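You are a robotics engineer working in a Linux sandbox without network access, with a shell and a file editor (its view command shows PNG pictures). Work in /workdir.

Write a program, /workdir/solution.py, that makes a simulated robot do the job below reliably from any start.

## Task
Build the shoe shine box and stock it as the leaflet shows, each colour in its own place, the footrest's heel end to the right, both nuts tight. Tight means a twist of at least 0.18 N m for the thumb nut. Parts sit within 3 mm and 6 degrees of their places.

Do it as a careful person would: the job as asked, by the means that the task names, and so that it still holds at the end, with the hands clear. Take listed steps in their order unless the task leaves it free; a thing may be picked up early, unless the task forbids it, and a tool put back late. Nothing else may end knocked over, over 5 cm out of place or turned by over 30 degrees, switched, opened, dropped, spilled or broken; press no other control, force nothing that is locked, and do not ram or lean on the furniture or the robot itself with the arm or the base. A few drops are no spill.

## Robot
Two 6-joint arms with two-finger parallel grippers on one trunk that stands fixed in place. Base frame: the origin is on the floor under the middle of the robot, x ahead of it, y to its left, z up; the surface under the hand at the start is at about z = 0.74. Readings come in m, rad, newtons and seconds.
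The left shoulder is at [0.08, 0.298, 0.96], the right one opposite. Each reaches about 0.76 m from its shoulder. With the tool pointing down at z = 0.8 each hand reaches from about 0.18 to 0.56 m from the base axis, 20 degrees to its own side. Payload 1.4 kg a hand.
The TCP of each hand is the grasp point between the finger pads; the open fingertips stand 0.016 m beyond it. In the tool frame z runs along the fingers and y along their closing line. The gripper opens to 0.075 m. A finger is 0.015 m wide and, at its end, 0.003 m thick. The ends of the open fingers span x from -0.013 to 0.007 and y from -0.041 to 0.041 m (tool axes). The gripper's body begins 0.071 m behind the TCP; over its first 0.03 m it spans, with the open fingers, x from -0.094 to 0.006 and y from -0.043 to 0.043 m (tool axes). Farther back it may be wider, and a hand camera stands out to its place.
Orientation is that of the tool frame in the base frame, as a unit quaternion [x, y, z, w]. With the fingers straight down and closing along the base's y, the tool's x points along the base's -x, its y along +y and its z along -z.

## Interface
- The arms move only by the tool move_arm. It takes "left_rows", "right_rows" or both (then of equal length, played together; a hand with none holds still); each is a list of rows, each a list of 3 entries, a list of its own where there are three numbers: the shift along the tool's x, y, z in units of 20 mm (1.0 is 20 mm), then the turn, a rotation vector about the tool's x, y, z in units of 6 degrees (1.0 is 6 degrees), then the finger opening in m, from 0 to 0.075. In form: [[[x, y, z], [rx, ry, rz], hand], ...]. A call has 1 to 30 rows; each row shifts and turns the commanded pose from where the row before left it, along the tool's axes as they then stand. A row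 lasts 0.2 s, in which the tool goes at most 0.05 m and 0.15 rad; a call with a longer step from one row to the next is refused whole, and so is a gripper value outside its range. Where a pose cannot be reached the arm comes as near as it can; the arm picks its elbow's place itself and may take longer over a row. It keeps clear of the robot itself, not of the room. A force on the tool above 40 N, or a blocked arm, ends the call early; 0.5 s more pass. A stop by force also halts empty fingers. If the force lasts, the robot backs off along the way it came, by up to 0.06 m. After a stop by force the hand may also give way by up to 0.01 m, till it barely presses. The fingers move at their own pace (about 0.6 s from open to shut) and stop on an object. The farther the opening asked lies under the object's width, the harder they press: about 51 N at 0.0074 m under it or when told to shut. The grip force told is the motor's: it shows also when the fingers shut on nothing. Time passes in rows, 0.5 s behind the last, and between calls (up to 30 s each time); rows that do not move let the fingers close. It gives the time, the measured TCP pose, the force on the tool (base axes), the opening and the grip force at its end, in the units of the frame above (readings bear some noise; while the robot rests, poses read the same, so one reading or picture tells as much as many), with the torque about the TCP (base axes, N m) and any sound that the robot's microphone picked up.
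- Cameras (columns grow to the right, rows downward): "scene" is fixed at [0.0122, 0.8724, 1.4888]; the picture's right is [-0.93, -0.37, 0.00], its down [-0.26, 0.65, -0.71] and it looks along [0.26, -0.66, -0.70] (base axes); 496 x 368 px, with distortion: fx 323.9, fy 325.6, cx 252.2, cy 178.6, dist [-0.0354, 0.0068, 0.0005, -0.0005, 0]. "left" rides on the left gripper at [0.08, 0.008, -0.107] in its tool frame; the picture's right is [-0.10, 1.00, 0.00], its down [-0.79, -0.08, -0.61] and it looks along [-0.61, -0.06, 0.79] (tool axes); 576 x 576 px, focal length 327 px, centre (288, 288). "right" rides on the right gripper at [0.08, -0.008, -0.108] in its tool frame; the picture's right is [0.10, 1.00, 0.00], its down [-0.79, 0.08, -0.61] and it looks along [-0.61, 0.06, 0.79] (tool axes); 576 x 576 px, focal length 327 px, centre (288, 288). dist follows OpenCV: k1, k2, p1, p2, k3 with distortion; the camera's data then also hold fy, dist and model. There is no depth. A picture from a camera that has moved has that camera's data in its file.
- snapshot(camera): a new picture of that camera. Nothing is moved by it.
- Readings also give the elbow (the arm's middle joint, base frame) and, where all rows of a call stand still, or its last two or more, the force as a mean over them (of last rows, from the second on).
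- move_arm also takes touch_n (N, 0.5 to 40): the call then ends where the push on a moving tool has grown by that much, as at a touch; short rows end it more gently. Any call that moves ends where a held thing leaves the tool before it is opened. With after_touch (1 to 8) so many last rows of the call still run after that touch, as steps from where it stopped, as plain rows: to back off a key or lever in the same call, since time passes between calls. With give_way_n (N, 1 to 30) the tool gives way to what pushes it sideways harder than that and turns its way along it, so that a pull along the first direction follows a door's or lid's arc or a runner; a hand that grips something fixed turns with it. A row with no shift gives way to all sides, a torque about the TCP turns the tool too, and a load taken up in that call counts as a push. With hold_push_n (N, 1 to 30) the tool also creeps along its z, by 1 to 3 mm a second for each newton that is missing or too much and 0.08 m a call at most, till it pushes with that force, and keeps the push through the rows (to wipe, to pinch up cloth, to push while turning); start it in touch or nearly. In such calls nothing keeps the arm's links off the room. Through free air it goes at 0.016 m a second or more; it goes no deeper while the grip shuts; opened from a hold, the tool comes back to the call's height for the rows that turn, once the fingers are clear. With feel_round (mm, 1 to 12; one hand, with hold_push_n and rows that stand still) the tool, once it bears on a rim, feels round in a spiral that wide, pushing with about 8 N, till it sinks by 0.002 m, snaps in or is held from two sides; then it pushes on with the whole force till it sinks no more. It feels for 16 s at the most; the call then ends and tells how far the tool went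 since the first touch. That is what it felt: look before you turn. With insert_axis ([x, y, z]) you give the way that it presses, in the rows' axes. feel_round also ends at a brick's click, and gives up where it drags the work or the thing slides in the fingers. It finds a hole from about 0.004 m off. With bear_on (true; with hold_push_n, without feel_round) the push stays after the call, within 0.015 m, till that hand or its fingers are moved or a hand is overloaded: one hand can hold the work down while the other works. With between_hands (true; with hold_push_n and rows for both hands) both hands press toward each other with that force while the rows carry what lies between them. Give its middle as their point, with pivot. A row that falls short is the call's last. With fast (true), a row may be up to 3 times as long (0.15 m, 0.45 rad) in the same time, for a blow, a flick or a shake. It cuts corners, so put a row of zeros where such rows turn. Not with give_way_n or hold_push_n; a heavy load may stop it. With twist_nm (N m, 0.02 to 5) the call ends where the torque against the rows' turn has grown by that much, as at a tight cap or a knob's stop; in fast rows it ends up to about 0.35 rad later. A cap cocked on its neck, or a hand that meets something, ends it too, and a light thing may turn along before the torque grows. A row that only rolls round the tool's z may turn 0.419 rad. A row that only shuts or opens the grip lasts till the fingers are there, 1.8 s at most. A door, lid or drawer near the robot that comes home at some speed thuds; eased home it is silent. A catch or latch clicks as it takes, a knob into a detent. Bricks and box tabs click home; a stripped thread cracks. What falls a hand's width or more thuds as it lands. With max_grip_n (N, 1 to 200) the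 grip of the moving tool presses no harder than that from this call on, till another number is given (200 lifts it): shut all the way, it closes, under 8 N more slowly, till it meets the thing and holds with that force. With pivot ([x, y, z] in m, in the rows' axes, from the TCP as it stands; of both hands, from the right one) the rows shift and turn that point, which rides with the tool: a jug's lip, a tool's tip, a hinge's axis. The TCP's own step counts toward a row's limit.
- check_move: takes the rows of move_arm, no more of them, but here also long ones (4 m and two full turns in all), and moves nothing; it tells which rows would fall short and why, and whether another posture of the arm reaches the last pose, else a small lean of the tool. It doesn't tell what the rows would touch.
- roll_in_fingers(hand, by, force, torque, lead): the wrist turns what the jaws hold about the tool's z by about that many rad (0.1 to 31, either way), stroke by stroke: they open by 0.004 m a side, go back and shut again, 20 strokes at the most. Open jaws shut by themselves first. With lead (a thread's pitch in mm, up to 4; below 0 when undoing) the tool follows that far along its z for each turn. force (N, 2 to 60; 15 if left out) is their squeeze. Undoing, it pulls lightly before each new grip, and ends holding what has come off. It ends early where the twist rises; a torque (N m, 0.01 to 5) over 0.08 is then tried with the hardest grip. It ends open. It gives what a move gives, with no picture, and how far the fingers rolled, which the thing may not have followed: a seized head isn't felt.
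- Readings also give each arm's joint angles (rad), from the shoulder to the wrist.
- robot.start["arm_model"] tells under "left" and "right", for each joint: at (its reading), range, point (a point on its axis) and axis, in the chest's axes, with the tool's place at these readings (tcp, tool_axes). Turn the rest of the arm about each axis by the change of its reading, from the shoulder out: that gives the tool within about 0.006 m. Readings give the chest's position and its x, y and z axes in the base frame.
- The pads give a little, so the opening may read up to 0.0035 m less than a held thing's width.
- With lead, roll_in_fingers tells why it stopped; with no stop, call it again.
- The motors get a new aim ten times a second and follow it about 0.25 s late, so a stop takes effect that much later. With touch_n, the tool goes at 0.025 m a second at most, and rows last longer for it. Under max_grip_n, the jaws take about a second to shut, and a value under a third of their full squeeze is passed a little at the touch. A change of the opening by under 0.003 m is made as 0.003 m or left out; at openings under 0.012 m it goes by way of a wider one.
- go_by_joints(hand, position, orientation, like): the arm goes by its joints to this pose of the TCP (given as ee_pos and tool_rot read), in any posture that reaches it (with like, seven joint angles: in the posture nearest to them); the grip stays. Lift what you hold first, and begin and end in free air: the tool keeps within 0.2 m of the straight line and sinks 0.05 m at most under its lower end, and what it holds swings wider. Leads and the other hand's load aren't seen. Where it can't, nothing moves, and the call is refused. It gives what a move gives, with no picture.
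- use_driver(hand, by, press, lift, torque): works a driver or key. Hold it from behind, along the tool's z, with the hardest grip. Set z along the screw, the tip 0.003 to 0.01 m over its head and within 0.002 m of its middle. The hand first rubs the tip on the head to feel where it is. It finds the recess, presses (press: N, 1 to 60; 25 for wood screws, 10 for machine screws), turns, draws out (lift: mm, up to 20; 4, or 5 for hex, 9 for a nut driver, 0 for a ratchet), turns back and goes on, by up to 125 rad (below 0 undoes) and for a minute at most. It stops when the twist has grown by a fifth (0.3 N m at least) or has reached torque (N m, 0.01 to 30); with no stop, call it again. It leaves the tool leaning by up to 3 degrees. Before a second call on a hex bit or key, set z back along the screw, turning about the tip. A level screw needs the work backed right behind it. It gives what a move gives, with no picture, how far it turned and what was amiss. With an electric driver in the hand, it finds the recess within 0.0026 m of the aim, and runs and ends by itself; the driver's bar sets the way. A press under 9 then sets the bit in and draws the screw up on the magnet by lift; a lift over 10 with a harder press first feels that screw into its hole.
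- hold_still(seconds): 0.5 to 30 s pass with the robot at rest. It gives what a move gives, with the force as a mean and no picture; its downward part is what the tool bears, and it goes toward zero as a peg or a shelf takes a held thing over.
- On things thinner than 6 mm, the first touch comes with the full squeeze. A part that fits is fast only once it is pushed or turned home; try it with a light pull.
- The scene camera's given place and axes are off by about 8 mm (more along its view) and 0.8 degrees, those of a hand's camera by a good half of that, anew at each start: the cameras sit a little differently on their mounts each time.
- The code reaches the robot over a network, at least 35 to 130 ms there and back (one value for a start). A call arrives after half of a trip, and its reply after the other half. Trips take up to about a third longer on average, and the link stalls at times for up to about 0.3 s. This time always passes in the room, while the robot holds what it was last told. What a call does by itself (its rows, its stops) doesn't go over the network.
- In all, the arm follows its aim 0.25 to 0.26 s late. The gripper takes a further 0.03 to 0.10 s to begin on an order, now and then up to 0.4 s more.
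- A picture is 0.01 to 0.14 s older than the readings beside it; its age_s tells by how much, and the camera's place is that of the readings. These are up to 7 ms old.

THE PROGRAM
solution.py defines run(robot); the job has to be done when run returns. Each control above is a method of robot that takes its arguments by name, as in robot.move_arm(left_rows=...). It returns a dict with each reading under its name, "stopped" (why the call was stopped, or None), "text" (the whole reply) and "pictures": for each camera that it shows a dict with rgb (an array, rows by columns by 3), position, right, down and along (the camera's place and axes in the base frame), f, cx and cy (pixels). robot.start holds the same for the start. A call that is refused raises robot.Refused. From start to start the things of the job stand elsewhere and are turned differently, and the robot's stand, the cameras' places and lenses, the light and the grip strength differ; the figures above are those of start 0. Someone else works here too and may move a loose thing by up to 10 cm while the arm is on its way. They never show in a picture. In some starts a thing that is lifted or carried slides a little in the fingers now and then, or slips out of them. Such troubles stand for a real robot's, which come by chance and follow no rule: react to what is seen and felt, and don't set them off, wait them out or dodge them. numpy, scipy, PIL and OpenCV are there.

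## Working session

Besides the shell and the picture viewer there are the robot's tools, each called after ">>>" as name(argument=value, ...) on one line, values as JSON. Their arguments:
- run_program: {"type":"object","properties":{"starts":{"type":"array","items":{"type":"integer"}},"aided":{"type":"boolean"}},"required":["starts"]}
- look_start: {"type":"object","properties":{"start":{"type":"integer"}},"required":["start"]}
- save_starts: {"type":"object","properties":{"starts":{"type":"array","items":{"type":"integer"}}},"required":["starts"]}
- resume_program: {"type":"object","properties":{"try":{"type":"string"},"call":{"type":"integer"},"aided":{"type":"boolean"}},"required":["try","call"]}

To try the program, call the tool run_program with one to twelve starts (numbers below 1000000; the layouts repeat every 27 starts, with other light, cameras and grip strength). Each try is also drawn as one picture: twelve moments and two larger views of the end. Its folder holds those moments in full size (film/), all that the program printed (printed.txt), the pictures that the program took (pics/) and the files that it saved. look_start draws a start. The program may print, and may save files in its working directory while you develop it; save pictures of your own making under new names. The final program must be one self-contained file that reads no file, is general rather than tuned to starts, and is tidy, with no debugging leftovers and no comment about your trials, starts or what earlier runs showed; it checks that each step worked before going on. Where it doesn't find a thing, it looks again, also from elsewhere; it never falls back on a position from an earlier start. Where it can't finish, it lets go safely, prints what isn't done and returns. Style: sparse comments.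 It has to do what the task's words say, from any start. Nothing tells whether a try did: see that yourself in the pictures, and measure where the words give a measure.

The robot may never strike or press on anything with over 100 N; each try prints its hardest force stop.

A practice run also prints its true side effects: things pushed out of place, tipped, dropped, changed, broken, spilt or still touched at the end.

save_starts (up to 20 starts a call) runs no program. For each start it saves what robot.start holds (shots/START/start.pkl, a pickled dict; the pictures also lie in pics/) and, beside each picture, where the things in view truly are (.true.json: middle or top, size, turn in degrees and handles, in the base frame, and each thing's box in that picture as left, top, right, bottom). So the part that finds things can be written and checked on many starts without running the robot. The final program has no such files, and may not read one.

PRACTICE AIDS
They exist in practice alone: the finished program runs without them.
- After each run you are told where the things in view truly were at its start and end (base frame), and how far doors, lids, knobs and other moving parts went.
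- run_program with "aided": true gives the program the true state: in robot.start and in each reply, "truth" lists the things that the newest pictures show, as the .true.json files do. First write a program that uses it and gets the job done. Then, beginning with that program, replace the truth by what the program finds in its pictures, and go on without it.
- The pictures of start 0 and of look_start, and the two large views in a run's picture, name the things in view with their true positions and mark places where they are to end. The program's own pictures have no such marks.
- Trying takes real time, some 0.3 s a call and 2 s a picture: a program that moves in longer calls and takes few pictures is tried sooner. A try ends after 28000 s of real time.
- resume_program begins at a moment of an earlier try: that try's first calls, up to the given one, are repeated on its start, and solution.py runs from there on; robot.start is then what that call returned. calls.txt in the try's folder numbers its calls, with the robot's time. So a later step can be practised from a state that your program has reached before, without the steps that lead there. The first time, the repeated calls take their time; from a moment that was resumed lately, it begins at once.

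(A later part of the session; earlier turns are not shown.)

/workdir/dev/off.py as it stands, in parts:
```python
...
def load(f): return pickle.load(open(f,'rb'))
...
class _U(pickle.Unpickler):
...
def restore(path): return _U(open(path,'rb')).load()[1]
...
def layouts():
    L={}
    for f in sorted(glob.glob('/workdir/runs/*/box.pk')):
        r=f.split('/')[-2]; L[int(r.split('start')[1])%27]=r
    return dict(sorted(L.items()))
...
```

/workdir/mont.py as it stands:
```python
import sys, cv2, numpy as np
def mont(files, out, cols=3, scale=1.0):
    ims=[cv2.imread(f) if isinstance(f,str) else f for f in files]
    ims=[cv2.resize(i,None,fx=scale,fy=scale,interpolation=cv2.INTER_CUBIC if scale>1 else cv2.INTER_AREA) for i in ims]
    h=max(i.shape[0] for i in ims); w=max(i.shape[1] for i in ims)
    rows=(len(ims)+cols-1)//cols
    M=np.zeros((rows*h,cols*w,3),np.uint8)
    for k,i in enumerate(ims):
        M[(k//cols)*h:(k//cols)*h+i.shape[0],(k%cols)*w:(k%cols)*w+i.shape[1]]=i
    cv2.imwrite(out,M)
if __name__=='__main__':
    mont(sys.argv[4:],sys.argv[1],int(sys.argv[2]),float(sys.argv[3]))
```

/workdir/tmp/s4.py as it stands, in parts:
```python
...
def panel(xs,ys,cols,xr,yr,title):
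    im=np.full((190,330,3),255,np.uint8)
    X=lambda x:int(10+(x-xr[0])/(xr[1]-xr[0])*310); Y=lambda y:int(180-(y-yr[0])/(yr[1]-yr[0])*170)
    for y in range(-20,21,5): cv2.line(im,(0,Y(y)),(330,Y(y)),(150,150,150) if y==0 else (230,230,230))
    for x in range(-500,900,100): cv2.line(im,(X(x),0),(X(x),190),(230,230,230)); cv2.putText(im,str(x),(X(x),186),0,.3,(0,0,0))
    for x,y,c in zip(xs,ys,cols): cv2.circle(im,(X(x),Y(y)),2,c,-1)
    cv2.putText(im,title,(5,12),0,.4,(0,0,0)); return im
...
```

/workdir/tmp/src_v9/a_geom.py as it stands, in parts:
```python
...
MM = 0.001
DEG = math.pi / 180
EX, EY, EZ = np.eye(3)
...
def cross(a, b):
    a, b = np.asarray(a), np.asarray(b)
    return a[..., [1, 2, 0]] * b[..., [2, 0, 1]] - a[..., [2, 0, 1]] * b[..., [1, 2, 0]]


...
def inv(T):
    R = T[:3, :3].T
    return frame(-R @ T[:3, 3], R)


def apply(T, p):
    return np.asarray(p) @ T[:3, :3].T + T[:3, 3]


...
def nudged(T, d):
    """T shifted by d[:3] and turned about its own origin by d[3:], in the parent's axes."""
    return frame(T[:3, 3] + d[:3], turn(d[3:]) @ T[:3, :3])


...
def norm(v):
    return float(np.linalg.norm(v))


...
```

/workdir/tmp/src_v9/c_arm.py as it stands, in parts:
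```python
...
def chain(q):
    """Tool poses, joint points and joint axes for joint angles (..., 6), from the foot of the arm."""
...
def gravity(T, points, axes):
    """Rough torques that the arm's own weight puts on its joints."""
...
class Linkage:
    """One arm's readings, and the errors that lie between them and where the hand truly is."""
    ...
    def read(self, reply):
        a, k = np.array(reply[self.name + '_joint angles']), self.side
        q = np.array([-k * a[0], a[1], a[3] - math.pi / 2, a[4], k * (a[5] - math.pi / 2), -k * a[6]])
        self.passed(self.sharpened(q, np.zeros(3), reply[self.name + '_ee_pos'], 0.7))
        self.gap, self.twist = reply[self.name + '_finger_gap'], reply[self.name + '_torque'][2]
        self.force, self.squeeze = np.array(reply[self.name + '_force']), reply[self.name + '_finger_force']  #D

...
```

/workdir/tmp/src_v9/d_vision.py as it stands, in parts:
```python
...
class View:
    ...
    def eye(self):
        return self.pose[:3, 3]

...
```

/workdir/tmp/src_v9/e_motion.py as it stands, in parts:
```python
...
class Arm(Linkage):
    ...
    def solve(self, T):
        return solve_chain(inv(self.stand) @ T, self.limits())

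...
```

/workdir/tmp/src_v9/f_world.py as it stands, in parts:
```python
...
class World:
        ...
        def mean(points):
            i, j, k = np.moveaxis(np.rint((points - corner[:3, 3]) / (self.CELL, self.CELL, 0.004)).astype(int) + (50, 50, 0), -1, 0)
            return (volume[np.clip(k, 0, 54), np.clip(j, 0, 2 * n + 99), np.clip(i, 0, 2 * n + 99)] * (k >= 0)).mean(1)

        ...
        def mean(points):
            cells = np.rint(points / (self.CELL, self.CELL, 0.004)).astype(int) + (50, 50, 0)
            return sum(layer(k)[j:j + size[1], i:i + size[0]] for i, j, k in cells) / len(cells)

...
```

View /workdir/tmp/a.png

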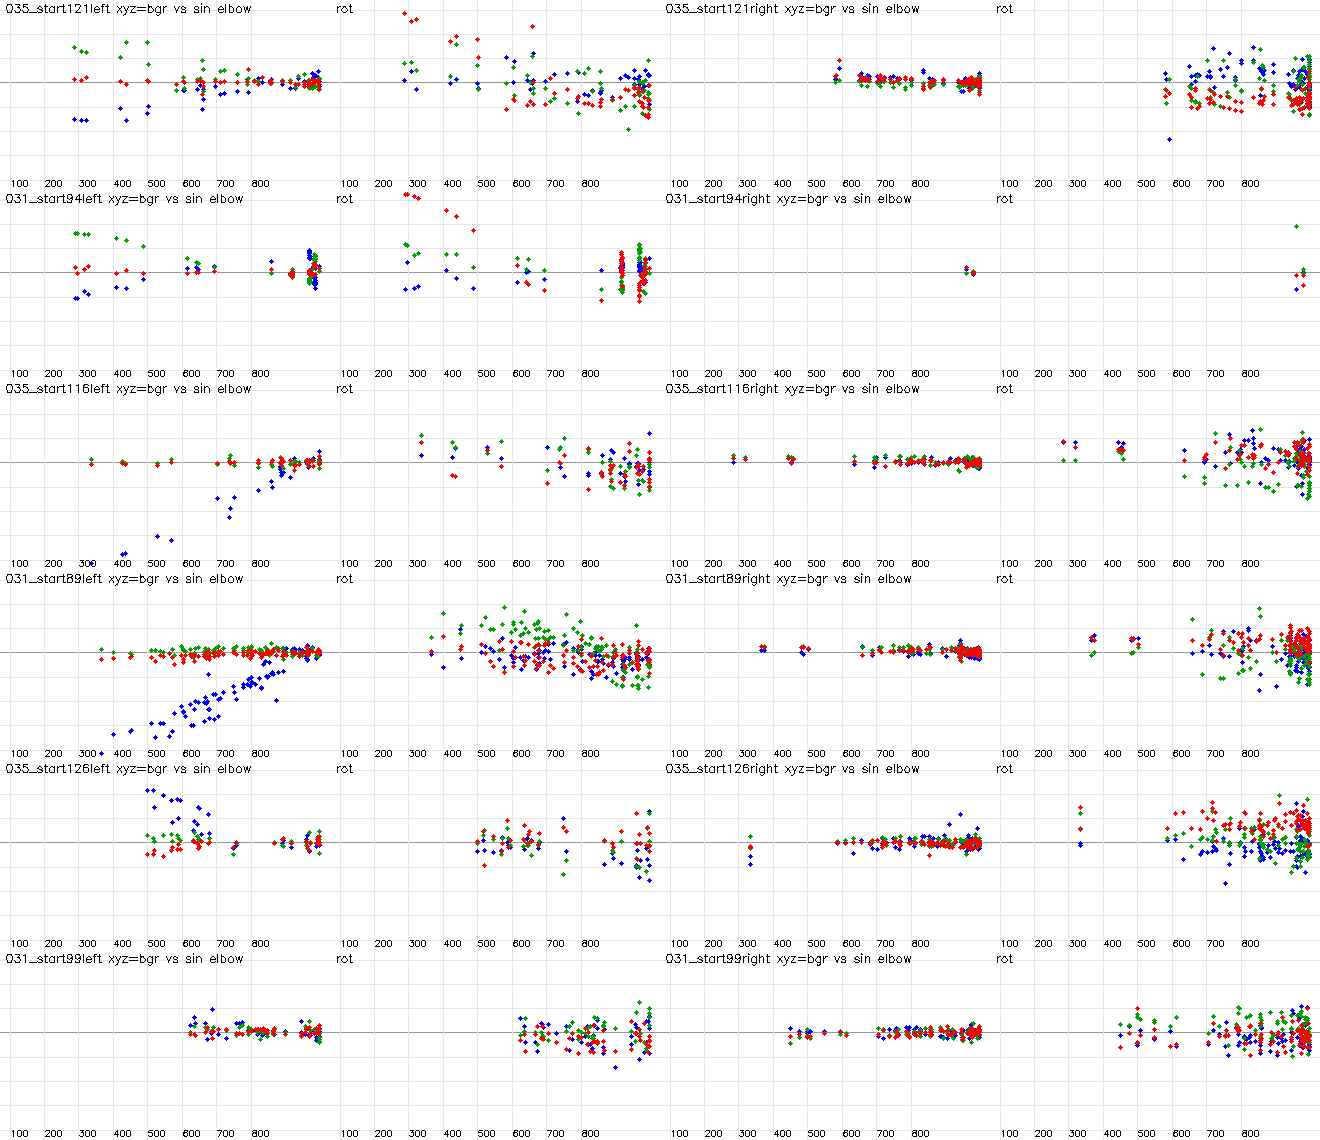

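```bash
cd /workdir; export OMP_NUM_THREADS=1 OPENBLAS_NUM_THREADS=1; cat > tmp/s6.py <<'EOF'
exec(open('/workdir/dev/off.py').read())
rows=[]
for L,r in layouts().items():
    d='/workdir/runs/'+r
    job=restore(d+'/box.pk'); c0=_U(open(d+'/box.pk','rb')).load()[0]
    f=open(d+'/states.pk','rb'); S=[]
    for i in range(3000):
        try: S.append(pickle.load(f))
        except EOFError: break
    ref=[s for s in S if s[0]>c0+25][0]
    truth={}
    for tf in glob.glob(f'/workdir/shots/{L}/pics/*.true.json'):
        j=json.load(open(tf)); j=j if isinstance(j,list) else j.get('things',j)
        for t in j: truth[(t['name'],tuple(t['centre']))]=t
    A,B=[],[]
    for t,(n,col,loc,par,seat) in zip(job.things,ref[3]):
        if t in job.parts and loc is not None and par is None and t.kind in('jar','upright','brush','flask','carton'):
            p=apply(loc,t.shape.middle); c=min((np.array(k[1]) for k in truth),key=lambda c:norm((c-p)[:2]))
            if norm((c-p)[:2])<.034: A.append(p[:2]);B.append(c[:2])
    A,B=np.array(A),np.array(B)
    for it in range(3):
        M=np.vstack([np.c_[np.ones(len(A)),np.zeros(len(A)),-A[:,1]],np.c_[np.zeros(len(A)),np.ones(len(A)),A[:,0]]]); y=(B-A).T.ravel()
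        g=np.linalg.lstsq(M,y,rcond=None)[0]; res=np.hypot(*(y-M@g).reshape(2,-1)); k=res<max(.003,.6*res.max()); A,B=A[k],B[k]
    st=load(f'/workdir/shots/{L}/start.pkl')
    for a,rr in zip(job.arms,ref[2]):
        e=rr[2]; foot=a.foot[:2,3]; c=e[24:27]+np.r_[g[0]-g[2]*foot[1],g[1]+g[2]*foot[0],0]
        q0=Linkage(a.name,st).q; dq=np.r_[0,0,0,e[3:6]]
        pred=chain(q0)[0][:3,3]-chain(q0+dq)[0][:3,3]
        print(L,a.name[0],len(A),f'{res.max()*1e3:.1f}','q1',round((e[0]+g[2])*1e3),np.round(e[1:6]*1e3).astype(int),'c',np.round(c*1e3).astype(int),'pred',np.round(pred*1e3).astype(int),'q0',np.round(q0/DEG).astype(int))
        rows.append(np.r_[e[0]+g[2],e[1:6],c,pred,e[27:29]])
R=np.array(rows)*1e3; print(R.mean(0),R.std(0),(R[:,6:9]-R[:,9:12]).mean(0),(R[:,6:9]-R[:,9:12]).std(0),sep='\n')
EOF
python3 tmp/s6.py
```

```text
0 l 9 0.9 q1 -1 [ -3  -4  53   5 -33] c [11  0 -4] pred [12  0 -3] q0 [-4 -2 19 72 -1 -4]
0 r 9 0.9 q1 -4 [ -3  -2  12  17 -19] c [ 2 -2 -4] pred [ 2 -2  0] q0 [-10   7  11  73  -1 -10]
1 l 9 1.1 q1 -6 [ -1  -3 -44  37  51] c [-13   0  -2] pred [-12  -3   2] q0 [-27   9  -3  84   0 -27]
1 r 9 1.1 q1 18 [  3  -5 -36 -52  42] c [-10   5  -5] pred [-4 10  0] q0 [-27   5  12  72  -1 -27]
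2 l 9 1.2 q1 -6 [  3  10  47  11 -14] c [13  0 -2] pred [11 -4 -2] q0 [-12   8   8  73   0 -12]
2 r 9 1.2 q1 6 [  3   0 -33  -6  40] c [-9 -4 -2] pred [-7  3  1] q0 [-25   6  11  73  -1 -25]
3 l 9 1.4 q1 -10 [-1  0 32 39 -9] c [ 7 -2 -2] pred [10 -2 -2] q0 [23  6 12 73  0 23]
3 r 9 1.4 q1 -6 [  3   2   8  26 -31] c [ 1 -1 -3] pred [ 3 -2 -1] q0 [13  9 -3 83  1 13]
4 l 9 1.6 q1 -15 [13  0 27 41 64] c [ 6 -3 -2] pred [  3 -12  -1] q0 [-25   7  -4  87   0 -25]
4 r 9 1.6 q1 1 [ -8  10 -54   0 -10] c [-12   0  -1] pred [-11   7   2] q0 [-30   5   4  80  -1 -29]
5 l 9 1.4 q1 5 [  5 -14 -50 -17 -31] c [-16   2  -1] pred [-9 10  1] q0 [-29  12  -8  86  -1 -28]
5 r 9 1.4 q1 4 [ -5   4   5 -15  59] c [ 0 -2 -2] pred [ 2 -1 -1] q0 [-36   5  12  73  -1 -36]
6 l 10 1.0 q1 7 [  5  -4  -5 -23  10] c [-2  2 -1] pred [1 3 0] q0 [-34  21  -8  76   0 -34]
6 r 10 1.0 q1 -4 [ -8  -5 -42  15  22] c [-12  -3  -1] pred [-9  3  2] q0 [-38   5   1  84   0 -37]
7 l 9 1.0 q1 22 [  7   2  43 -62  -1] c [ 9  4 -1] pred [14  4 -4] q0 [-28  10  -2  82  -1 -28]
7 r 9 1.0 q1 1 [ -3  -7 -44  -9 -57] c [-14   3  -2] pred [-10  -2   2] q0 [32 17 -3 76  0 32]
8 l 8 1.0 q1 7 [ -3  11 110  11   5] c [26 -2 -5] pred [ 22 -15  -5] q0 [-30  13   2  74  -1 -30]
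8 r 8 1.0 q1 -1 [  0  -4  22  14 -53] c [ 3  2 -4] pred [ 3 -3  0] q0 [-36   5  13  72  -1 -36]
9 l 8 1.2 q1 0 [  6  -4  41  -5 -21] c [11  3 -2] pred [ 9 -3 -2] q0 [-31  15   0  75   0 -31]
9 r 8 1.2 q1 3 [ -5   6  16 -26 -40] c [5 4 0] pred [ 5  4 -1] q0 [-30   6   6  78   0 -30]
10 l 9 1.8 q1 -13 [  4 -10 -34  21 -53] c [-7  5  1] pred [-9  4  2] q0 [-34  20  -7  76   1 -33]
10 r 9 1.8 q1 -10 [ 17  -4  -1  23 -52] c [-2  1 -3] pred [ 1 -1  0] q0 [26  8  4 78  1 26]
11 l 9 0.9 q1 -2 [ -2  -6   4   5 -65] c [-1  3 -2] pred [1 2 0] q0 [-6  0 18 72 -1 -6]
11 r 9 0.9 q1 2 [  1  -4  27  -9 -15] c [ 4  1 -5] pred [ 7  0 -1] q0 [-15   7  11  73  -1 -15]
12 l 9 1.6 q1 4 [  5  -5 -27 -16  33] c [-9  1 -2] pred [-3  5  0] q0 [-47  22  -9  77   1 -46]
12 r 9 1.6 q1 2 [  6   4  16  -4 -69] c [ 3  3 -4] pred [ 4  4 -1] q0 [ 6  0 18 72  0  6]
13 l 9 1.6 q1 -15 [-1  3 92 24 40] c [21  1 -6] pred [ 14 -20  -3] q0 [-42  13  -8  84  -1 -42]
13 r 9 1.6 q1 1 [  7  -6 -19 -12  25] c [-7 -1 -3] pred [-2  3  0] q0 [-37   5  13  72  -1 -37]
14 l 9 1.5 q1 8 [  6   9 -24 -23   8] c [-4  1  1] pred [-7  1  1] q0 [26  6  3 81  1 26]
14 r 9 1.5 q1 -1 [ 6 -2 -1 -1  2] c [-2  0 -2] pred [0 0 0] q0 [18 16  0 74  1 18]
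15 l 9 1.1 q1 2 [  6   2  41   6 -35] c [ 9  0 -2] pred [ 8 -5 -1] q0 [-33  18  -4  76  -1 -32]
15 r 9 1.1 q1 6 [ -7  -7 -20 -16  -6] c [-8  0 -3] pred [-5  1  1] q0 [18 17 -2 75  0 18]
16 l 9 1.4 q1 -4 [15  5 56  4 11] c [15  1 -2] pred [ 10 -10  -2] q0 [-41  12  -8  86  -1 -41]
16 r 9 1.4 q1 -4 [-3 -4 25 16 17] c [ 4 -2 -4] pred [ 4 -6 -1] q0 [-33   5  12  73   0 -33]
17 l 9 1.0 q1 10 [ 15   4  41 -21  18] c [11  0 -2] pred [10 -2 -2] q0 [-25   5   6  79  -1 -25]
17 r 9 1.0 q1 2 [  4  -7 -14   6 -27] c [-6 -1 -3] pred [-3  2  1] q0 [-29   6   1  83  -1 -29]
18 l 9 2.3 q1 9 [  2 -16 -90  -7  -9] c [-25  -1  -2] pred [-15  16   2] q0 [-43  14  -8  85   0 -42]
18 r 9 2.3 q1 -14 [ 7 -1 68 29 33] c [14 -1 -5] pred [ 10 -15  -2] q0 [-36   5  13  73  -1 -36]
19 l 9 1.7 q1 -13 [  4   2  55  41 -10] c [14  0 -2] pred [  4 -14  -1] q0 [-46  20  -6  76   0 -45]
19 r 9 1.7 q1 -26 [14 -3 62 65 23] c [13 -2 -4] pred [ 16 -10  -4] q0 [ 5 -1 18 72  0  5]
20 l 9 1.1 q1 0 [  6  -2  11  -5 -17] c [ 2  2 -1] pred [ 3  0 -1] q0 [-24   5  -1  86   0 -24]
20 r 9 1.1 q1 2 [ -5  -3 -40   4 -26] c [-12  -2  -2] pred [-9  5  1] q0 [-27   5  12  72  -1 -26]
21 l 9 1.6 q1 -4 [  8   1 -54   9 -18] c [-12   3   0] pred [-11  -6   1] q0 [27  6  3 81  1 27]
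21 r 9 1.6 q1 7 [ 10  -6  -7 -28 -32] c [-4  3 -4] pred [-3  5  1] q0 [18 16 -1 75  0 18]
22 l 9 1.6 q1 4 [  6   4  19 -21  88] c [ 5  0 -2] pred [ 5 -3 -1] q0 [-27   9   7  73   0 -27]
22 r 9 1.6 q1 -6 [  8 -16 -16  17   1] c [-8 -1 -3] pred [-5  0  1] q0 [-34   5  12  72  -1 -34]
23 l 9 1.0 q1 -2 [ -9  -4   6   7 -61] c [ 0  3 -3] pred [2 2 0] q0 [18  6 11 73  1 18]
23 r 9 1.0 q1 -3 [  9  -5  31  11 -26] c [ 5  0 -5] pred [ 8  0 -1] q0 [ 3 -3 20 72  0  3]
24 l 9 0.7 q1 -1 [ -6   9  62  12 -39] c [16  1 -3] pred [15 -2 -3] q0 [-5 12  4 73  0 -5]
24 r 9 0.7 q1 14 [ -2  -5   8 -46  39] c [ 0  0 -3] pred [ 5  5 -1] q0 [-23   6  12  72  -1 -22]
25 l 9 1.3 q1 8 [  6  -2  25 -29 -10] c [ 6  3 -2] pred [ 5  7 -1] q0 [16  7 11 73  1 16]
25 r 9 1.3 q1 9 [  7  -5   4 -37 -26] c [-1  4 -3] pred [ 5  4 -2] q0 [-51   2  15  72  -1 -51]
26 l 9 1.9 q1 4 [  4  -3  52 -15 -29] c [11  4 -3] pred [11  7 -2] q0 [18  7 11 73  1 18]
26 r 9 1.9 q1 2 [ 10 -19 -42  -5  22] c [-15  -1  -3] pred [-6  7  1] q0 [-50   4  13  72  -1 -49]
[ -0.03   2.98  -2.08   7.81   0.11  -5.39   0.7    0.67  -2.56   1.86  -0.35  -0.58   1.2  -16.92]
[ 8.41  6.18  6.45 40.45 24.16 35.17 10.41  2.14  1.48  8.22  6.68  1.61  2.74  5.4 ]
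[-1.16  1.01 -1.98]
[3.65 6.33 1.63]
```

```bash
cd /workdir; export OMP_NUM_THREADS=1 OPENBLAS_NUM_THREADS=1; cat >> tmp/s6.py <<'EOF'
side=np.tile([1,-1],len(R)//2); X=np.c_[R[:,3:6],np.ones(len(R)),side]
for n,k in (('q1',0),('q2',1),('q3',2),('cx',6),('cy',7),('cz',8),('rx',12),('ry',13)):
    b=np.linalg.lstsq(X,R[:,k],rcond=None)[0]; print(n,np.array2string(b,precision=3),round((R[:,k]-X@b).std(),1))
X=np.c_[R[:,1:4].sum(1)+R[:,13],np.ones(len(R)),side]; b=np.linalg.lstsq(X,R[:,6],rcond=None)[0]; print(np.array2string(b,precision=3),(R[:,6]-X@b).std())
EOF
python3 tmp/s6.py | tail -9; cat > tmp/s7.py <<'EOF'
exec(open('/workdir/tmp/s4.py').read().split('ims=[]')[0])
def corr(q,c,yaw):
    T,p,a=chain(q); J=np.vstack([cross(a,T[:3,3]-p).T,a.T]); return np.linalg.solve(J,np.r_[c+cross(yaw*EZ,T[:3,3]),yaw*EZ])
ims=[]
for run,c,y in (('035_start116',(26,-2,-2),0),('031_start89',(26,-2,-2),0),('035_start121',(21,0,-2),-10),('031_start94',(21,0,-2),-10),('035_start126',(-25,-1,0),0),('031_start99',(-25,-1,0),0),('031_start97',(15,0,0),0),('030_start105',(16,0,0),0),('031_start100',(14,0,0),-13)):
    yaw,aisle,E,all_=load(f'/workdir/tmp/res_{run}.pk'); c=np.array(c)*MM
    rows=[r for r in all_ if r[1]=='left' and r[2]==0]
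    dq=np.array([corr(r[3],c,y*MM) for r in rows])
    d=np.array([np.r_[r[8][:3]+cross(r[8][3:]*EZ,(0.06,.3,.96)-r[5])*0,r[8][3:]] for r in rows])*1e3; d-=np.median(d[[r[3][2]>-.2 for r in rows]],0)
    cols=sum(([k]*len(rows) for k in ((255,0,0),(0,160,0),(0,0,255))),[])
    for n,v in (('2',np.linalg.norm(dq,axis=1)),('inf',np.abs(dq).max(1))):
        ims.append(panel(np.tile(50/v,3),d[:,:3].T.ravel(),cols,(0,700),(-20,15),run+' vs 50/norm '+n))
mont(ims,'/workdir/tmp/a.png',4,1)
EOF
python3 tmp/s7.py
```

```text
q1 [-0.012 -0.318 -0.002  0.094  0.404] 3.1
q2 [ 0.014 -0.001  0.025  3.007  0.444] 6.1
q3 [ 0.081 -0.016  0.016 -2.63   0.667] 5.4
cx [ 0.251 -0.006 -0.001 -1.269  0.658] 1.4
cy [ 0.002 -0.049 -0.029  0.495  0.558] 1.4
cz [-0.021 -0.004 -0.004 -2.413  0.777] 1.1
rx [-0.002 -0.066  0.011  1.283 -0.232] 2.1
ry [ -0.018   0.011  -0.032 -16.952   1.91 ] 4.9
[ 0.232  2.604 -0.038] 1.084572511331052
```

View /workdir/tmp/a.png

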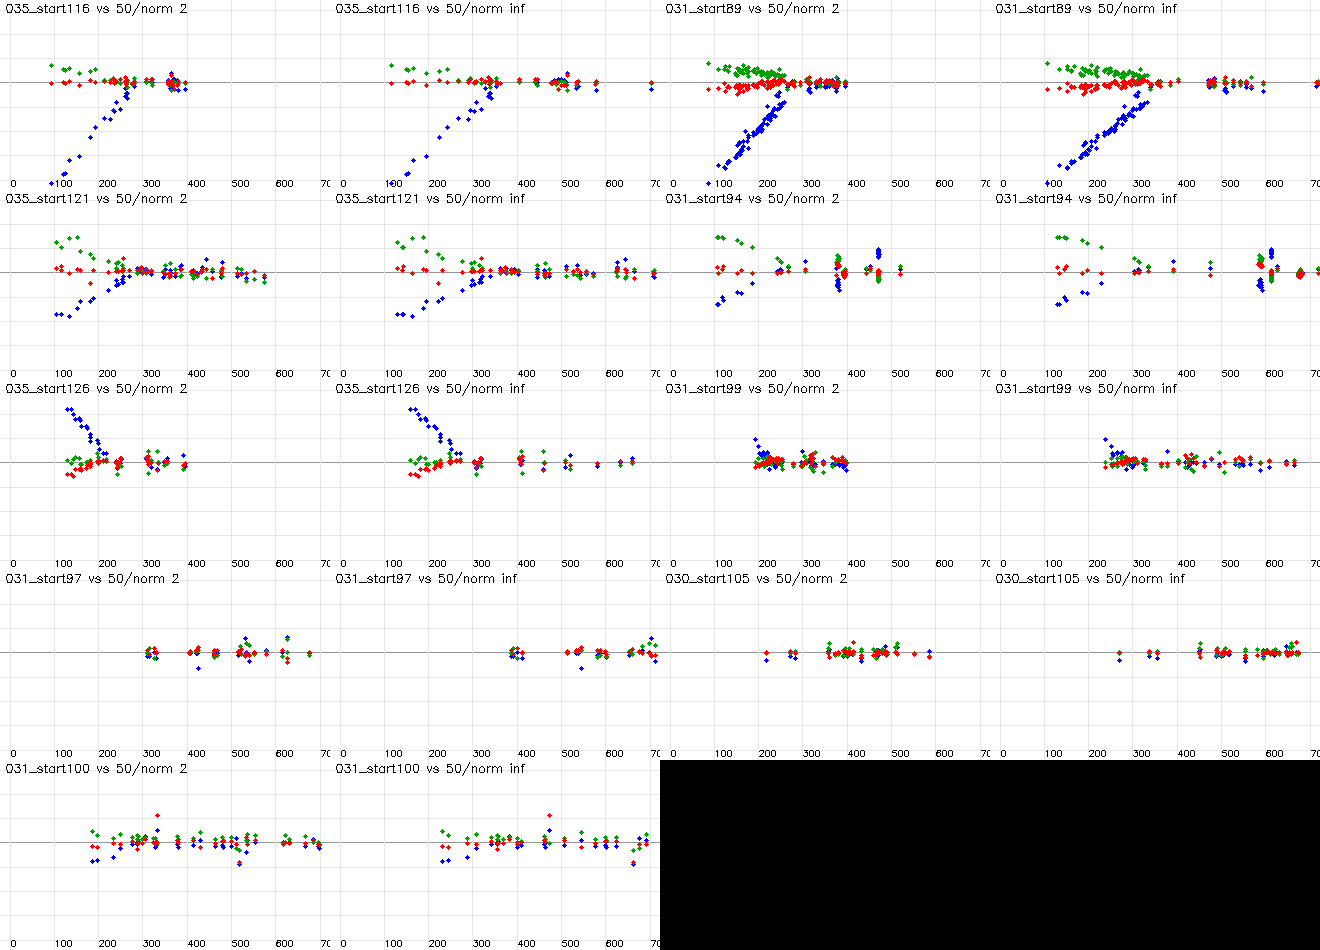

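```bash
cd /workdir; export OMP_NUM_THREADS=1 OPENBLAS_NUM_THREADS=1; cat > tmp/s8.py <<'EOF'
exec(open('/workdir/dev/off.py').read())
from scipy.optimize import least_squares
def jac(q):
    T,p,a=chain(q); return np.concatenate([cross(a,-p),a],-1).swapaxes(-1,-2)
def tw(d):
    T=np.tile(np.eye(4),(len(d),1,1)); T[:,:3,:3]=Rotation.from_rotvec(d[:,3:]).as_matrix(); T[:,:3,3]=d[:,:3]; return T
def model(V,e,cap,q,slack):
    a=q+e[0:6]+e[12:18]*slack+e[18:24]*gravity(*chain(q)); t=e[24:30]
    def dq(x):
        d=np.linalg.solve(jac(x),np.tile(t,(len(x),1))[...,None])[...,0]; s=np.minimum(1,cap/np.abs(d).max(1)); return d*s[:,None],s
    if V=='none': return tw(np.tile(t,(len(q),1)))@chain(a)[0]
    if V=='exact_a': return tw(dq(a)[1][:,None]*t)@chain(a)[0]
    if V=='exact_q': return tw(dq(q)[1][:,None]*t)@chain(a)[0]
    if V=='lin_q': return chain(a+dq(q)[0])[0]
    if V=='lin_a': return chain(a+dq(a)[0])[0]
    if V in('lin_true','mid'):
        x=a
        for _ in range(8): x=a+dq(x if V=='lin_true' else (x+a)/2)[0]
        return chain(x)[0]
for run in sys.argv[1:]:
    yaw,aisle,E,all_=load(f'/workdir/tmp/res_{run}.pk'); d='/workdir/runs/'+run; job=restore(d+'/box.pk'); arm=job.left
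    f=open(d+'/states.pk','rb'); S={}
    for i in range(3000):
        try: s=pickle.load(f); S[s[0]]=s[2][0][1]
        except EOFError: break
    rows=[r for r in all_ if r[1]=='left' and r[2]==0 and r[6]>.7]; arm.errors=E[0]
    C=np.array([inv(arm.foot)@nudged(r[4]@arm.lens,r[8]) for r in rows]); q=np.array([r[3] for r in rows]); sl=np.array([S[r[0]] for r in rows])
    W=np.array([np.linalg.cholesky(np.linalg.inv(np.linalg.inv(r[9]+np.eye(6))+np.diag([.0004]*3+[.0015]*3)**2)).T for r in rows])
    def res(x,V,parts=False):
        e=x[:36]*MM; T=tw(np.r_[x[37:39],0,0,0,x[39]][None]*MM)@model(V,e,x[36]*MM,q,sl)@nudged(arm.mount,e[30:36])
        dd=np.c_[C[:,:3,3]-T[:,:3,3],Rotation.from_matrix(C[:,:3,:3]@T[:,:3,:3].swapaxes(1,2)).as_rotvec()]
        r=(W@dd[...,None])[...,0]; n=np.linalg.norm(r,axis=1); r=r*(np.sqrt(np.log1p(n*n/16)*16)/n)[:,None]
        if parts: return dd,n
        p=(e-Linkage.USUAL)/np.maximum(Linkage.SPREAD,1e-5); p[6:12]*=100; p[:6]=x[:6]/(12,10,10,50,40,40)
        p[24:30]=(x[24]-.25*x[3]+1.3)/2,(x[25]+.05*x[4]+.03*x[5])/2,(x[26]+.02*x[3]+2.4)/2,(x[27]+.066*x[4])/4,(x[28]+17)/7,(x[29]+x[0]+.32*x[4])/4
        return np.r_[r.ravel(),p,(x[36]-160)/60,x[37:]/100]
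    for V in 'none exact_a exact_q lin_q lin_a lin_true mid'.split():
        x0=np.r_[E[0]*1e3,160,0,0,0]; x0[37]=x0[24]-.25*x0[3]; x0[24]=.25*x0[3]; x0[39]=x0[0]; x0[0]=0
        s=least_squares(res,x0,args=(V,),max_nfev=40); dd,n=res(s.x,V,True); far=q[:,2]<-.45
        print(run,f'{V:9}',len(q),f'cost {s.cost:.0f} cap {s.x[36]:.0f} far rms {np.sqrt(np.median((dd[far,:3]**2).sum(1)))*1e3:.1f} max {np.abs(dd[far,:3]).max()*1e3:.1f}',np.round(s.x[:6]).astype(int),np.round(s.x[24:30]).astype(int))
EOF
timeout 550 ./par.sh tmp/s8.py 035_start116 031_start89 035_start121 035_start126 031_start100 031_start99; cat src/e_motion.py | sed -n 1,100p; grep -n "\.stand\b\|stand," src/[d-z]*.py | cut -c1-150
```

```text
035_start116 none      37 cost 337 cap 160 far rms 13.0 max 18.4 [  0   4  -4 119   9   0] [ 28   0  -5  -3 -14  -3]
035_start116 exact_a   37 cost 69 cap 158 far rms 0.9 max 1.6 [  0   2   2 115  10   8] [ 29  -5  -5  -4 -15  -3]
035_start116 exact_q   37 cost 69 cap 157 far rms 0.9 max 1.6 [  0   2   2 115  10   8] [ 29  -5  -5  -4 -15  -3]
035_start116 lin_q     37 cost 58 cap 147 far rms 0.9 max 1.5 [ -1   8  -1 119  12   7] [ 28  -4  -5  -5 -19  -3]
035_start116 lin_a     37 cost 79 cap 144 far rms 0.9 max 1.4 [  0   7  -7 118  10   7] [ 27  -4  -5  -4 -15  -2]
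035_start116 lin_true  37 cost 78 cap 164 far rms 1.0 max 1.8 [ -1  -2  14 111  11   8] [ 27  -5  -5  -4 -14  -2]
035_start116 mid       37 cost 68 cap 158 far rms 0.9 max 1.5 [  0   2   4 114  11   7] [ 27  -4  -5  -4 -15  -3]
031_start89 none      98 cost 1193 cap 160 far rms 5.7 max 18.4 [  0  17 -16 128   8 -12] [ 31   0  -3  -1 -14  -3]
031_start89 exact_a   98 cost 197 cap 157 far rms 0.7 max 1.8 [  0   4   6 114   9   0] [ 29  -5  -5  -4 -16  -3]
031_start89 exact_q   98 cost 196 cap 155 far rms 0.7 max 1.8 [  1   4   6 114   9   0] [ 29  -5  -5  -4 -16  -3]
031_start89 lin_q     98 cost 151 cap 146 far rms 0.5 max 2.1 [ -1   7   5 116  11   0] [ 28  -4  -5  -4 -20  -3]
031_start89 lin_a     98 cost 212 cap 143 far rms 0.7 max 1.7 [  0   8  -2 117   8   0] [ 26  -4  -5  -4 -17  -3]
031_start89 lin_true  98 cost 246 cap 155 far rms 0.8 max 2.4 [  1   0  17 111  11   1] [ 27  -4  -5  -5 -16  -4]
031_start89 mid       98 cost 203 cap 156 far rms 0.7 max 2.0 [  1   4   8 113   9   0] [ 27  -4  -5  -4 -16  -3]
035_start121 none      49 cost 312 cap 160 far rms 1.2 max 9.1 [ -1   9 -10  99  23  37] [ 23  -2  -5   6 -15  -7]
035_start121 exact_a   49 cost 97 cap 153 far rms 0.5 max 2.8 [19  4 -3 91 25 38] [ 21  -1  -5   4 -15 -29]
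035_start121 exact_q   49 cost 97 cap 150 far rms 0.5 max 2.8 [19  4 -3 91 25 38] [ 21  -1  -5   4 -15 -29]
035_start121 lin_q     49 cost 90 cap 144 far rms 0.6 max 2.2 [18  5 -1 91 26 37] [ 20  -1  -5   4 -18 -28]
035_start121 lin_a     49 cost 105 cap 142 far rms 0.6 max 2.3 [19  6 -5 91 24 37] [ 20  -1  -5   5 -16 -29]
035_start121 lin_true  49 cost 117 cap 142 far rms 0.7 max 2.9 [14  3 -4 92 25 39] [ 18  -1  -5   4 -15 -24]
035_start121 mid       49 cost 101 cap 148 far rms 0.6 max 2.6 [17  4 -3 91 25 38] [ 19  -1  -5   4 -15 -27]
035_start126 none      30 cost 294 cap 160 far rms 3.3 max 5.3 [   0  -26   23 -114  -12  -20] [-30   1  -3   6 -15   4]
035_start126 exact_a   30 cost 72 cap 162 far rms 0.6 max 1.1 [   1    0    6 -113   -8  -20] [-27  -3   3   3 -13   1]
035_start126 exact_q   30 cost 72 cap 161 far rms 0.6 max 1.1 [   1    1    5 -113   -8  -21] [-26  -3   3   3 -13   1]
035_start126 lin_q     30 cost 64 cap 155 far rms 0.7 max 1.3 [   1    4    6 -112   -5  -20] [-26  -3   3   4 -16   1]
035_start126 lin_a     30 cost 82 cap 153 far rms 0.6 max 1.1 [   3    5    6 -115  -10  -21] [-26  -3   3   4 -16  -1]
035_start126 lin_true  30 cost 81 cap 134 far rms 0.7 max 1.3 [   3   -6    7 -112   -5  -20] [-25  -2   3   2 -10  -2]
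035_start126 mid       30 cost 71 cap 154 far rms 0.5 max 1.2 [   2    0    6 -113   -8  -20] [-27  -2   3   3 -13   0]
031_start100 none      39 cost 120 cap 160 far rms 0.8 max 3.4 [  0  12  -9  62  41 -14] [ 14  -2  -2  -2 -13 -13]
031_start100 exact_a   39 cost 82 cap 147 far rms 0.4 max 1.4 [ -6  12  -4  59  42 -13] [ 13  -1  -2  -3 -14  -7]
031_start100 exact_q   39 cost 82 cap 146 far rms 0.4 max 1.4 [ -6  12  -4  59  42 -13] [ 13  -1  -2  -3 -14  -7]
031_start100 lin_q     39 cost 77 cap 134 far rms 0.5 max 1.4 [ -7   9   2  55  43 -14] [ 13  -1  -2  -3 -14  -6]
031_start100 lin_a     39 cost 81 cap 126 far rms 0.5 max 1.4 [ -7   9   1  56  41 -14] [ 12  -1  -2  -3 -14  -5]
031_start100 lin_true  39 cost 95 cap 83 far rms 0.7 max 1.2 [ -9   9   2  55  42 -13] [  7  -2  -2  -2 -12  -3]
031_start100 mid       39 cost 82 cap 156 far rms 0.5 max 1.5 [ -6  11  -3  59  42 -14] [ 12  -1  -2  -3 -13  -6]
031_start99 none      46 cost 165 cap 160 far rms 1.9 max 4.9 [   0   -4    5 -109   -9  -19] [-28   1   2   7  -9   3]
031_start99 exact_a   46 cost 99 cap 164 far rms 0.6 max 1.1 [   1    2   -1 -109   -9  -16] [-27  -4   3   5 -11   1]
031_start99 exact_q   46 cost 99 cap 164 far rms 0.6 max 1.1 [   2    2   -1 -109   -9  -16] [-27  -4   3   5 -11   1]
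031_start99 lin_q     46 cost 79 cap 147 far rms 0.6 max 1.0 [   1    5    2 -108   -5  -17] [-25  -3   3   4 -15   1]
031_start99 lin_a     46 cost 117 cap 132 far rms 0.7 max 1.0 [   2    4   -1 -108  -10  -17] [-23  -3   3   7 -12   0]
031_start99 lin_true  46 cost 106 cap 134 far rms 0.7 max 1.4 [  10   -1    0 -109   -6  -18] [-24  -1   3   3  -9  -9]
031_start99 mid       46 cost 97 cap 161 far rms 0.6 max 1.1 [   4    2   -1 -110   -8  -17] [-28  -2   3   5 -11  -2]


# ---------------------------------------------------------------- moving an arm

OPEN, MOTOR = 0.075, 0.07
STIFFNESS = np.array([80, 80, 80, 20, 10, 10])


def tool_down(x, y, z, yaw=0.0, pitch=0.0):
    return frame((x, y, z), turn(EZ * yaw * DEG) @ turn(-EY * pitch * DEG) @ DOWN)


def between(corners, step=0.03):
    """Joint angles along straight lines through the corners."""
    path = [corners[0][None]]
    for a, b in zip(corners[:-1], corners[1:]):
        n = int(np.abs(b - a).max() / step) + 1
        path.append(a + np.outer(np.arange(1, n + 1) / n, b - a))
    return np.vstack(path)


def paced(path, pace):
    """The path cut into rows that start and end gently."""
    T = chain(path)[0]
    steps = np.maximum(np.linalg.norm(np.diff(T[:, :3, 3], axis=0), axis=1),
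                       np.linalg.norm(np.diff(T[:, :3, :3], axis=0), axis=(1, 2)) / 4.5)
    way = np.r_[0, np.cumsum(steps + 1e-9)]
    for n in itertools.count(1):
        k = np.arange(n)
        speeds = np.minimum(1, np.minimum(0.4 * (k + 1), 0.3 * (n - k)))
        if speeds.sum() * pace >= way[-1]:
            at = np.r_[0, np.cumsum(speeds)] / speeds.sum() * way[-1]
            return np.column_stack([np.interp(at, way, joint) for joint in path.T])


def droop(angles):
    """How far the joints trail under one newton of weight at the TCP."""
    T, points, axes = chain(angles)
    return cross(axes, T[..., None, :3, 3] - points)[..., 2] / STIFFNESS


class Arm(Linkage):
    """Follows paths of true joint angles, aiming ahead of each joint by what friction and load take."""

    def __init__(self, name, world):
        super().__init__(name, world.robot.start)
        self.world, self.aim, self.opening, self.white = world, self.q, OPEN, None
        self.drag, self.bias, self.load = MM * np.array([5.3, 13.5, 8, 6, 6.7, 6.6]), np.zeros(6), 0.0
        self.hand, self.held = Thing('hand', make_hand(75)), None
        self.hand.parent, self.hand.local = self, np.eye(4)

    def limits(self, margin=0.0):
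        """The range of the true joint angles; the robot keeps to its limits by its readings."""
        error = self.errors[self.OFFSET]
        return LIMIT + (np.maximum(error, -0.03) + margin, np.minimum(error, 0.03) - margin)

    def solve(self, T):
        return solve_chain(inv(self.stand) @ T, self.limits())

    def tool_at(self, angles):
        return self.stand @ chain(angles)[0]

    def trim(self, angles):
        return self.bias + (self.load + (self.held.weight if self.held else 0)) * droop(angles)

    def bodies(self, angles=None, radius_mm=42):
        T, points, axes = chain(self.angles if angles is None else angles)
        points[5] += MOTOR * axes[4]
        T, points, across = self.stand @ T, apply(self.stand, points), self.stand[:3, :3] @ axes[1]
        found = [(make_hand(round(self.gap / MM)), T), (make_stalk(), T)]
        for a, b in zip(points[1:], points[2:]):
            z = unit(b - a)
            found.append((make_link(round(norm(b - a) / MM), radius_mm), frame(a, np.c_[cross(across, z), across, z])))
        return found

    def anchor(self):
        """Make the commanded pose the one that is read, which also ends any push."""
        aim = np.clip(self.q, LIMIT[0] + 0.01, LIMIT[1] - 0.01)
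        T = self.foot @ chain(aim)[0]
        with suppress(self.world.robot.Refused):
            self.world.call('go_by_joints', hand=self.name, position=T[:3, 3].tolist(),
                            orientation=Rotation.from_matrix(T[:3, :3]).as_quat().tolist())
            self.aim = aim

    def send(self, aims, **options):
        """Play one row for each aim; tells why the arm was stopped, if it was."""
        aims = np.clip(aims, LIMIT[0] + 0.004, LIMIT[1] - 0.004)
        poses = chain(np.vstack([self.aim, aims]))[0]
        steps = [inv(a) @ b for a, b in zip(poses[:-1], poses[1:])]
        rows = []
        for D in steps:
            shift, w = D[:3, 3], turn_of(D[:3, :3])
            n = int(max(norm(shift) / 0.049, norm(w) / 0.148)) + 1
            rows += [[(turn(-w * k / n) @ shift / n / 0.02).tolist(), (w / n / (6 * DEG)).tolist(), self.opening] for k in range(n)]
        for i in range(0, len(rows), 30):
            reply = self.world.call('move_arm', **{self.name + '_rows': rows[i:i + 30]}, **options)
            astray = 'out of reach' in reply['text'] or (i + 30 >= len(rows) and np.abs(aims[-1] - self.q).max() > 0.3)
            if reply['stopped'] or astray:
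                self.aim = self.q
                self.anchor()
src/e_motion.py:58:        return solve_chain(inv(self.stand) @ T, self.limits())
src/e_motion.py:61:        return self.stand @ chain(angles)[0]
src/e_motion.py:69:        T, points, across = self.stand @ T, apply(self.stand, points), self.stand[:3, :3] @ axes[1]
src/g_plan.py:107:        return least_gap(apply(arm.stand, points), np.r_[balls[:, 3], [0.045] * len(links)], bodies)
src/g_plan.py:248:        heading = math.atan2(*(spots[0] - arm.stand[:3, 3])[1::-1]) / DEG
src/g_plan.py:271:        return max(min(norm((apply(pose, k * EX) - arm.stand[:3, 3])[:2]) for arm in self.arms for k in (0.17, -0.17)) - 0.53, 0)
src/g_plan.py:274:        return min(norm((apply(pose, part.shape.middle) - arm.stand[:3, 3])[:2]) for arm in self.arms)
src/g_plan.py:298:        heading, balls, options = math.atan2(*(centre - arm.stand[:3, 3])[1::-1]), hand_balls(0), []
src/g_plan.py:325:        out = np.min([np.linalg.norm(spots[:, :2, 3] - arm.stand[:2, 3], axis=1) for arm in self.arms], 0)
src/g_plan.py:426:            own, far = (np.linalg.norm((p - arm.stand[:3, 3])[:, :2], axis=1) for p in (own, far))
src/h_job.py:95:        arms = sorted(self.arms, key=lambda arm: norm(around - arm.stand[:3, 3]))
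src/i_job.py:40:        press, out = arm.rates(tool[:3, 3]) @ droop(arm.angles), unit((tool[:3, 3] - arm.stand[:3, 3]) * (1, 1, 0))
```

```bash
cd /workdir; export OMP_NUM_THREADS=1 OPENBLAS_NUM_THREADS=1; cat >> tmp/s6.py <<'EOF'
X=np.c_[R[:,1:6],np.ones(len(R))]
for n,k in (('q1',0),('cx',6),('cy',7),('cz',8),('rx',12),('ry',13)):
    b=np.linalg.lstsq(X,R[:,k],rcond=None)[0]; print(n,np.array2string(b,precision=3),round((R[:,k]-X@b).std(),1),round(np.abs(R[:,k]-X@b).max(),1))
EOF
python3 tmp/s6.py | tail -6; sed -n '400,462p' src/f_world.py; sed -n '98,114p' src/g_plan.py; sed -n '101,138p' src/e_motion.py | cut -c1-170; ls dev
```

```text
q1 [-0.12   0.056 -0.012 -0.318  0.     0.582] 3.0 10.1
cx [ 0.039  0.223  0.236 -0.003 -0.006 -0.823] 1.0 4.2
cy [ 0.056  0.012  0.004 -0.05  -0.031  0.331] 1.5 3.9
cz [ 0.049  0.121 -0.028 -0.003 -0.007 -2.274] 1.1 3.0
rx [-0.049 -0.092  0.005 -0.067  0.014  1.195] 2.1 4.9
ry [ -0.64   -0.277   0.029   0.004  -0.01  -15.87 ] 3.7 9.9
            left.remove(view)
            recall(view)
            for thing in [view.arm.hand] * (view.gap > OPEN - 0.001) + things:
                self.track(view, thing, 0.5)
        for arm, (q, slack) in zip(self.arms, now):
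            arm.q, arm.slack = q, slack
            self.belief.shake(arm)

    def find_box(self, views):
        best = 70, self.box.local
        leads = [(score, pose, view) for view in views for score, pose in
                 self.guesses(self.box, [view], [flat(0, 0, TABLE)], np.arange(30) * 6 * DEG, (np.eye(4), 0.2, 0.8, -0.4, 0.4), 1)]
        for _, pose, view in sorted(leads, key=lambda lead: -lead[0]):
            for yaw in (0, math.pi):
                self.box.local = pose @ flat(0, 0, 0, yaw)
                match = Match([view], self.box.shape, self.box.pose, spread(12, 14, 3, 5), self.screens(self.box))
                merit = match.count * (match.quality - 0.6)
                log('box', view.arm.name, f'q {match.quality:.2f} n {match.count:.0f}', match.pose[:3, 3] * 1e3, yaw_of(match.pose) / DEG)
                if merit > best[0]:
                    best = merit, flat(*match.pose[:2, 3], TABLE, yaw_of(match.pose))
            if best[0] > 170:
                break
        self.box.local = best[1]
        if best[0] > 70:
            self.put(self.box, best[1], spread(25, 0, 0, 5))
        return best[0] > 70

    def find_trays(self, views):
        """Put each tray where it fits a picture best; gives these pictures, or None if a tray is missing."""
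        y, clearest = self.box.pose[1, 3], []
        for tray, side in zip(self.trays, (1, -1)):
            window, best = (np.eye(4), 0.15, 0.75, *sorted((y + side * 0.15, y + side * 0.55))), (0, None, None)
            for _, pose in self.guesses(tray, views, [flat(0, 0, TABLE)], np.arange(-30, 31, 3) * DEG, window, 3):
                for view in self.best_views(tray, pose, views, 3):
                    match = Match([view], tray.shape, pose, spread(12, 3, 0.6, 3), self.screens(tray))
                    log('tray', f'q {match.quality:.2f} n {match.count:.0f}', match.pose[:3, 3] * 1e3, yaw_of(match.pose) / DEG)
                    best = max(best, (match.count * (match.quality - 0.4), match.pose, view), key=lambda option: option[0])
            if best[0] < 10:
                return None
            self.put(tray, flat(*best[1][:2, 3], TABLE, yaw_of(best[1])), spread(8, 0.3, 0, 1.5))
            clearest.append(best[2])
        return clearest

    def calibrate(self, views):
        """Learn the arms' errors from the box and the trays, and find the leaflet."""
        for arm in self.arms:
            self.belief.reset(arm.span, np.diag(0.4 * arm.SPREAD) ** 2)
        self.put(self.box, self.box.pose, spread(6, 0, 0, 1))
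        self.revisit(views, [self.box])
        for tray, view in zip(self.trays, self.find_trays(views) or ()):
            self.revisit([view], [self.box, tray])
        for _ in range(2):
            self.revisit(views, [self.box] + self.trays)
        behind = self.aisle @ flat(0.225, 0, 0)
        match = Match(self.best_views(self.box, self.box.pose, views, 6), self.leaflet.shape, behind, spread(25, 1, 0.5, 4),
                      self.screens(self.leaflet))
        log('leaflet', f'q {match.quality:.2f} n {match.count:.0f}', (inv(self.aisle) @ match.pose)[:3, 3] * 1e3, match.nudge[3:] / DEG)
        self.put(self.leaflet, match.pose if match.quality > 0.4 else behind, spread(3, 1, 0.5, 1))

    @property
    def aisle(self):
        """The middle of the free strip between the trays, with x along it."""
        ends = [apply(t.pose, (0, -side * t.shape.hi[1], 0)) for t, side in zip(self.trays, (1, -1))]
    def clearance(self, arm, angles, bodies, gap=None):
        """How far the arm, with what it holds, keeps from the bodies at each row of joint angles."""
        T, joints, axes = chain(angles)
        balls = hand_balls(round((arm.gap if gap is None else gap) / MM))
        if arm.held:
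            skin = apply(arm.held.local, arm.held.shape.skin[:160])
            balls = np.vstack([balls, np.c_[skin, np.full(len(skin), 2 * MM)]])
        links = [joints[:, 2] + k * (joints[:, 3] - joints[:, 2]) for k in np.linspace(0, 1, 6)] + [joints[:, 4] + MOTOR * axes[:, 4]]
        points = np.concatenate([carried(T, balls[:, :3]), np.stack(links, 1)], 1)
        return least_gap(apply(arm.stand, points), np.r_[balls[:, 3], [0.045] * len(links)], bodies)

    def lifted(self, arm, angles, height):
        """Joint angles that hold the hand higher, tipped outward where it must be."""
        T, axis = raised(arm.tool_at(angles), height), chain(angles)[2][1]
        options, room = arm.solve(np.array([nudged(T, np.r_[0, 0, 0, -axis * tip * DEG]) for tip in range(0, 50, 4)]))
        return np.clip(options[np.argmax(np.minimum(room, 0.04))], *arm.limits(0.02))

                return reply['stopped'] or 'it fell short'
        self.aim = aims[-1]

    def glide(self, path, pace=0.034, learn=True, bearing=0.0, **options):
        """Follow the path at the pace (with none, in one row for each of its points), bearing down with so many newtons."""
        path = np.vstack([self.angles, path])
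        path = paced(between(path), pace) if pace else path
        runs, run, last = [], np.zeros(6), path[0]
        for angles in path[1:]:
            step = (angles - last) * (np.abs(angles - last) > 0.4 * MM)
            run, last = step + run * (step * run >= 0), last + step
            runs.append(run)
        ways, far = np.sign(runs), np.abs(run) > 0.012
        reads = path[1:] - self.bent(path[1:], np.where(ways, ways, self.slack))
        aims = reads + ways * self.drag * np.interp(np.abs(runs), (0, 0.006, 0.06), (0.55, 0.95, 1.15))
        aims = np.vstack([aims, aims[-1], aims[-1], reads[-1]])
        stopped = self.send(aims + self.trim(aims) - bearing * droop(aims), **options)
        if not stopped:
            self.slack = np.where(far, ways[-1], self.slack)
            miss, give = learn * far * np.clip(reads[-1] - self.q, -0.008, 0.008), far * droop(self.q)
            log('glide', learn and json.dumps([self.name, self.held and self.held.kind, round(self.load, 3), *[np.round(x * 1e3, 1).tolist() for x in (self.q, run, reads[
            self.load = np.clip(self.load + 0.45 * miss @ give / (give @ give + 0.004 ** 2), -2, 2)
            self.bias += 0.12 * miss
            self.drag += 0.06 * miss * ways[-1]
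        return stopped

    def line(self, *poses):
        """Joint angles along straight lines of the tool from where it is through these poses."""
        way = [self.pose]
        for T in poses:
            start, d = way[-1], offset(T, way[-1])
            n = int(max(norm(d[:3]) / 0.005, norm(d[3:]) / 0.03)) + 1
            way += [nudged(start, d * k / n) for k in range(1, n + 1)]
        return np.clip(self.solve(np.array(way[1:]))[0], *self.limits())

    def grip(self, opening, **options):
        self.opening = float(np.clip(opening, 0, OPEN))
        self.send([self.aim], **options)
base0.py
boxfit.py
c1.py
c2.py
c3.py
d1.py
d2.py
drop.py
e1.py
ed.py
final.py
finder.py
fitlib.py
full.py
head.py
kin0.py
lab.py
lab2.py
leads.py
lie.py
look.py
meet.py
mock.py
modes.py
off.py
p1.py
p2.py
parts0.py
pl.py
plans.py
refits.py
replay.py
s1.py
stats.py
surv.py
surv0.py
surv1.py
t0.py
t1.py
t2.py
t3.py
t4.py
top.py
top2.py
truth.py
tv.py
x1.py
x2.py
x3.py
x4.py
x5.py
x6.py
x7.py
```

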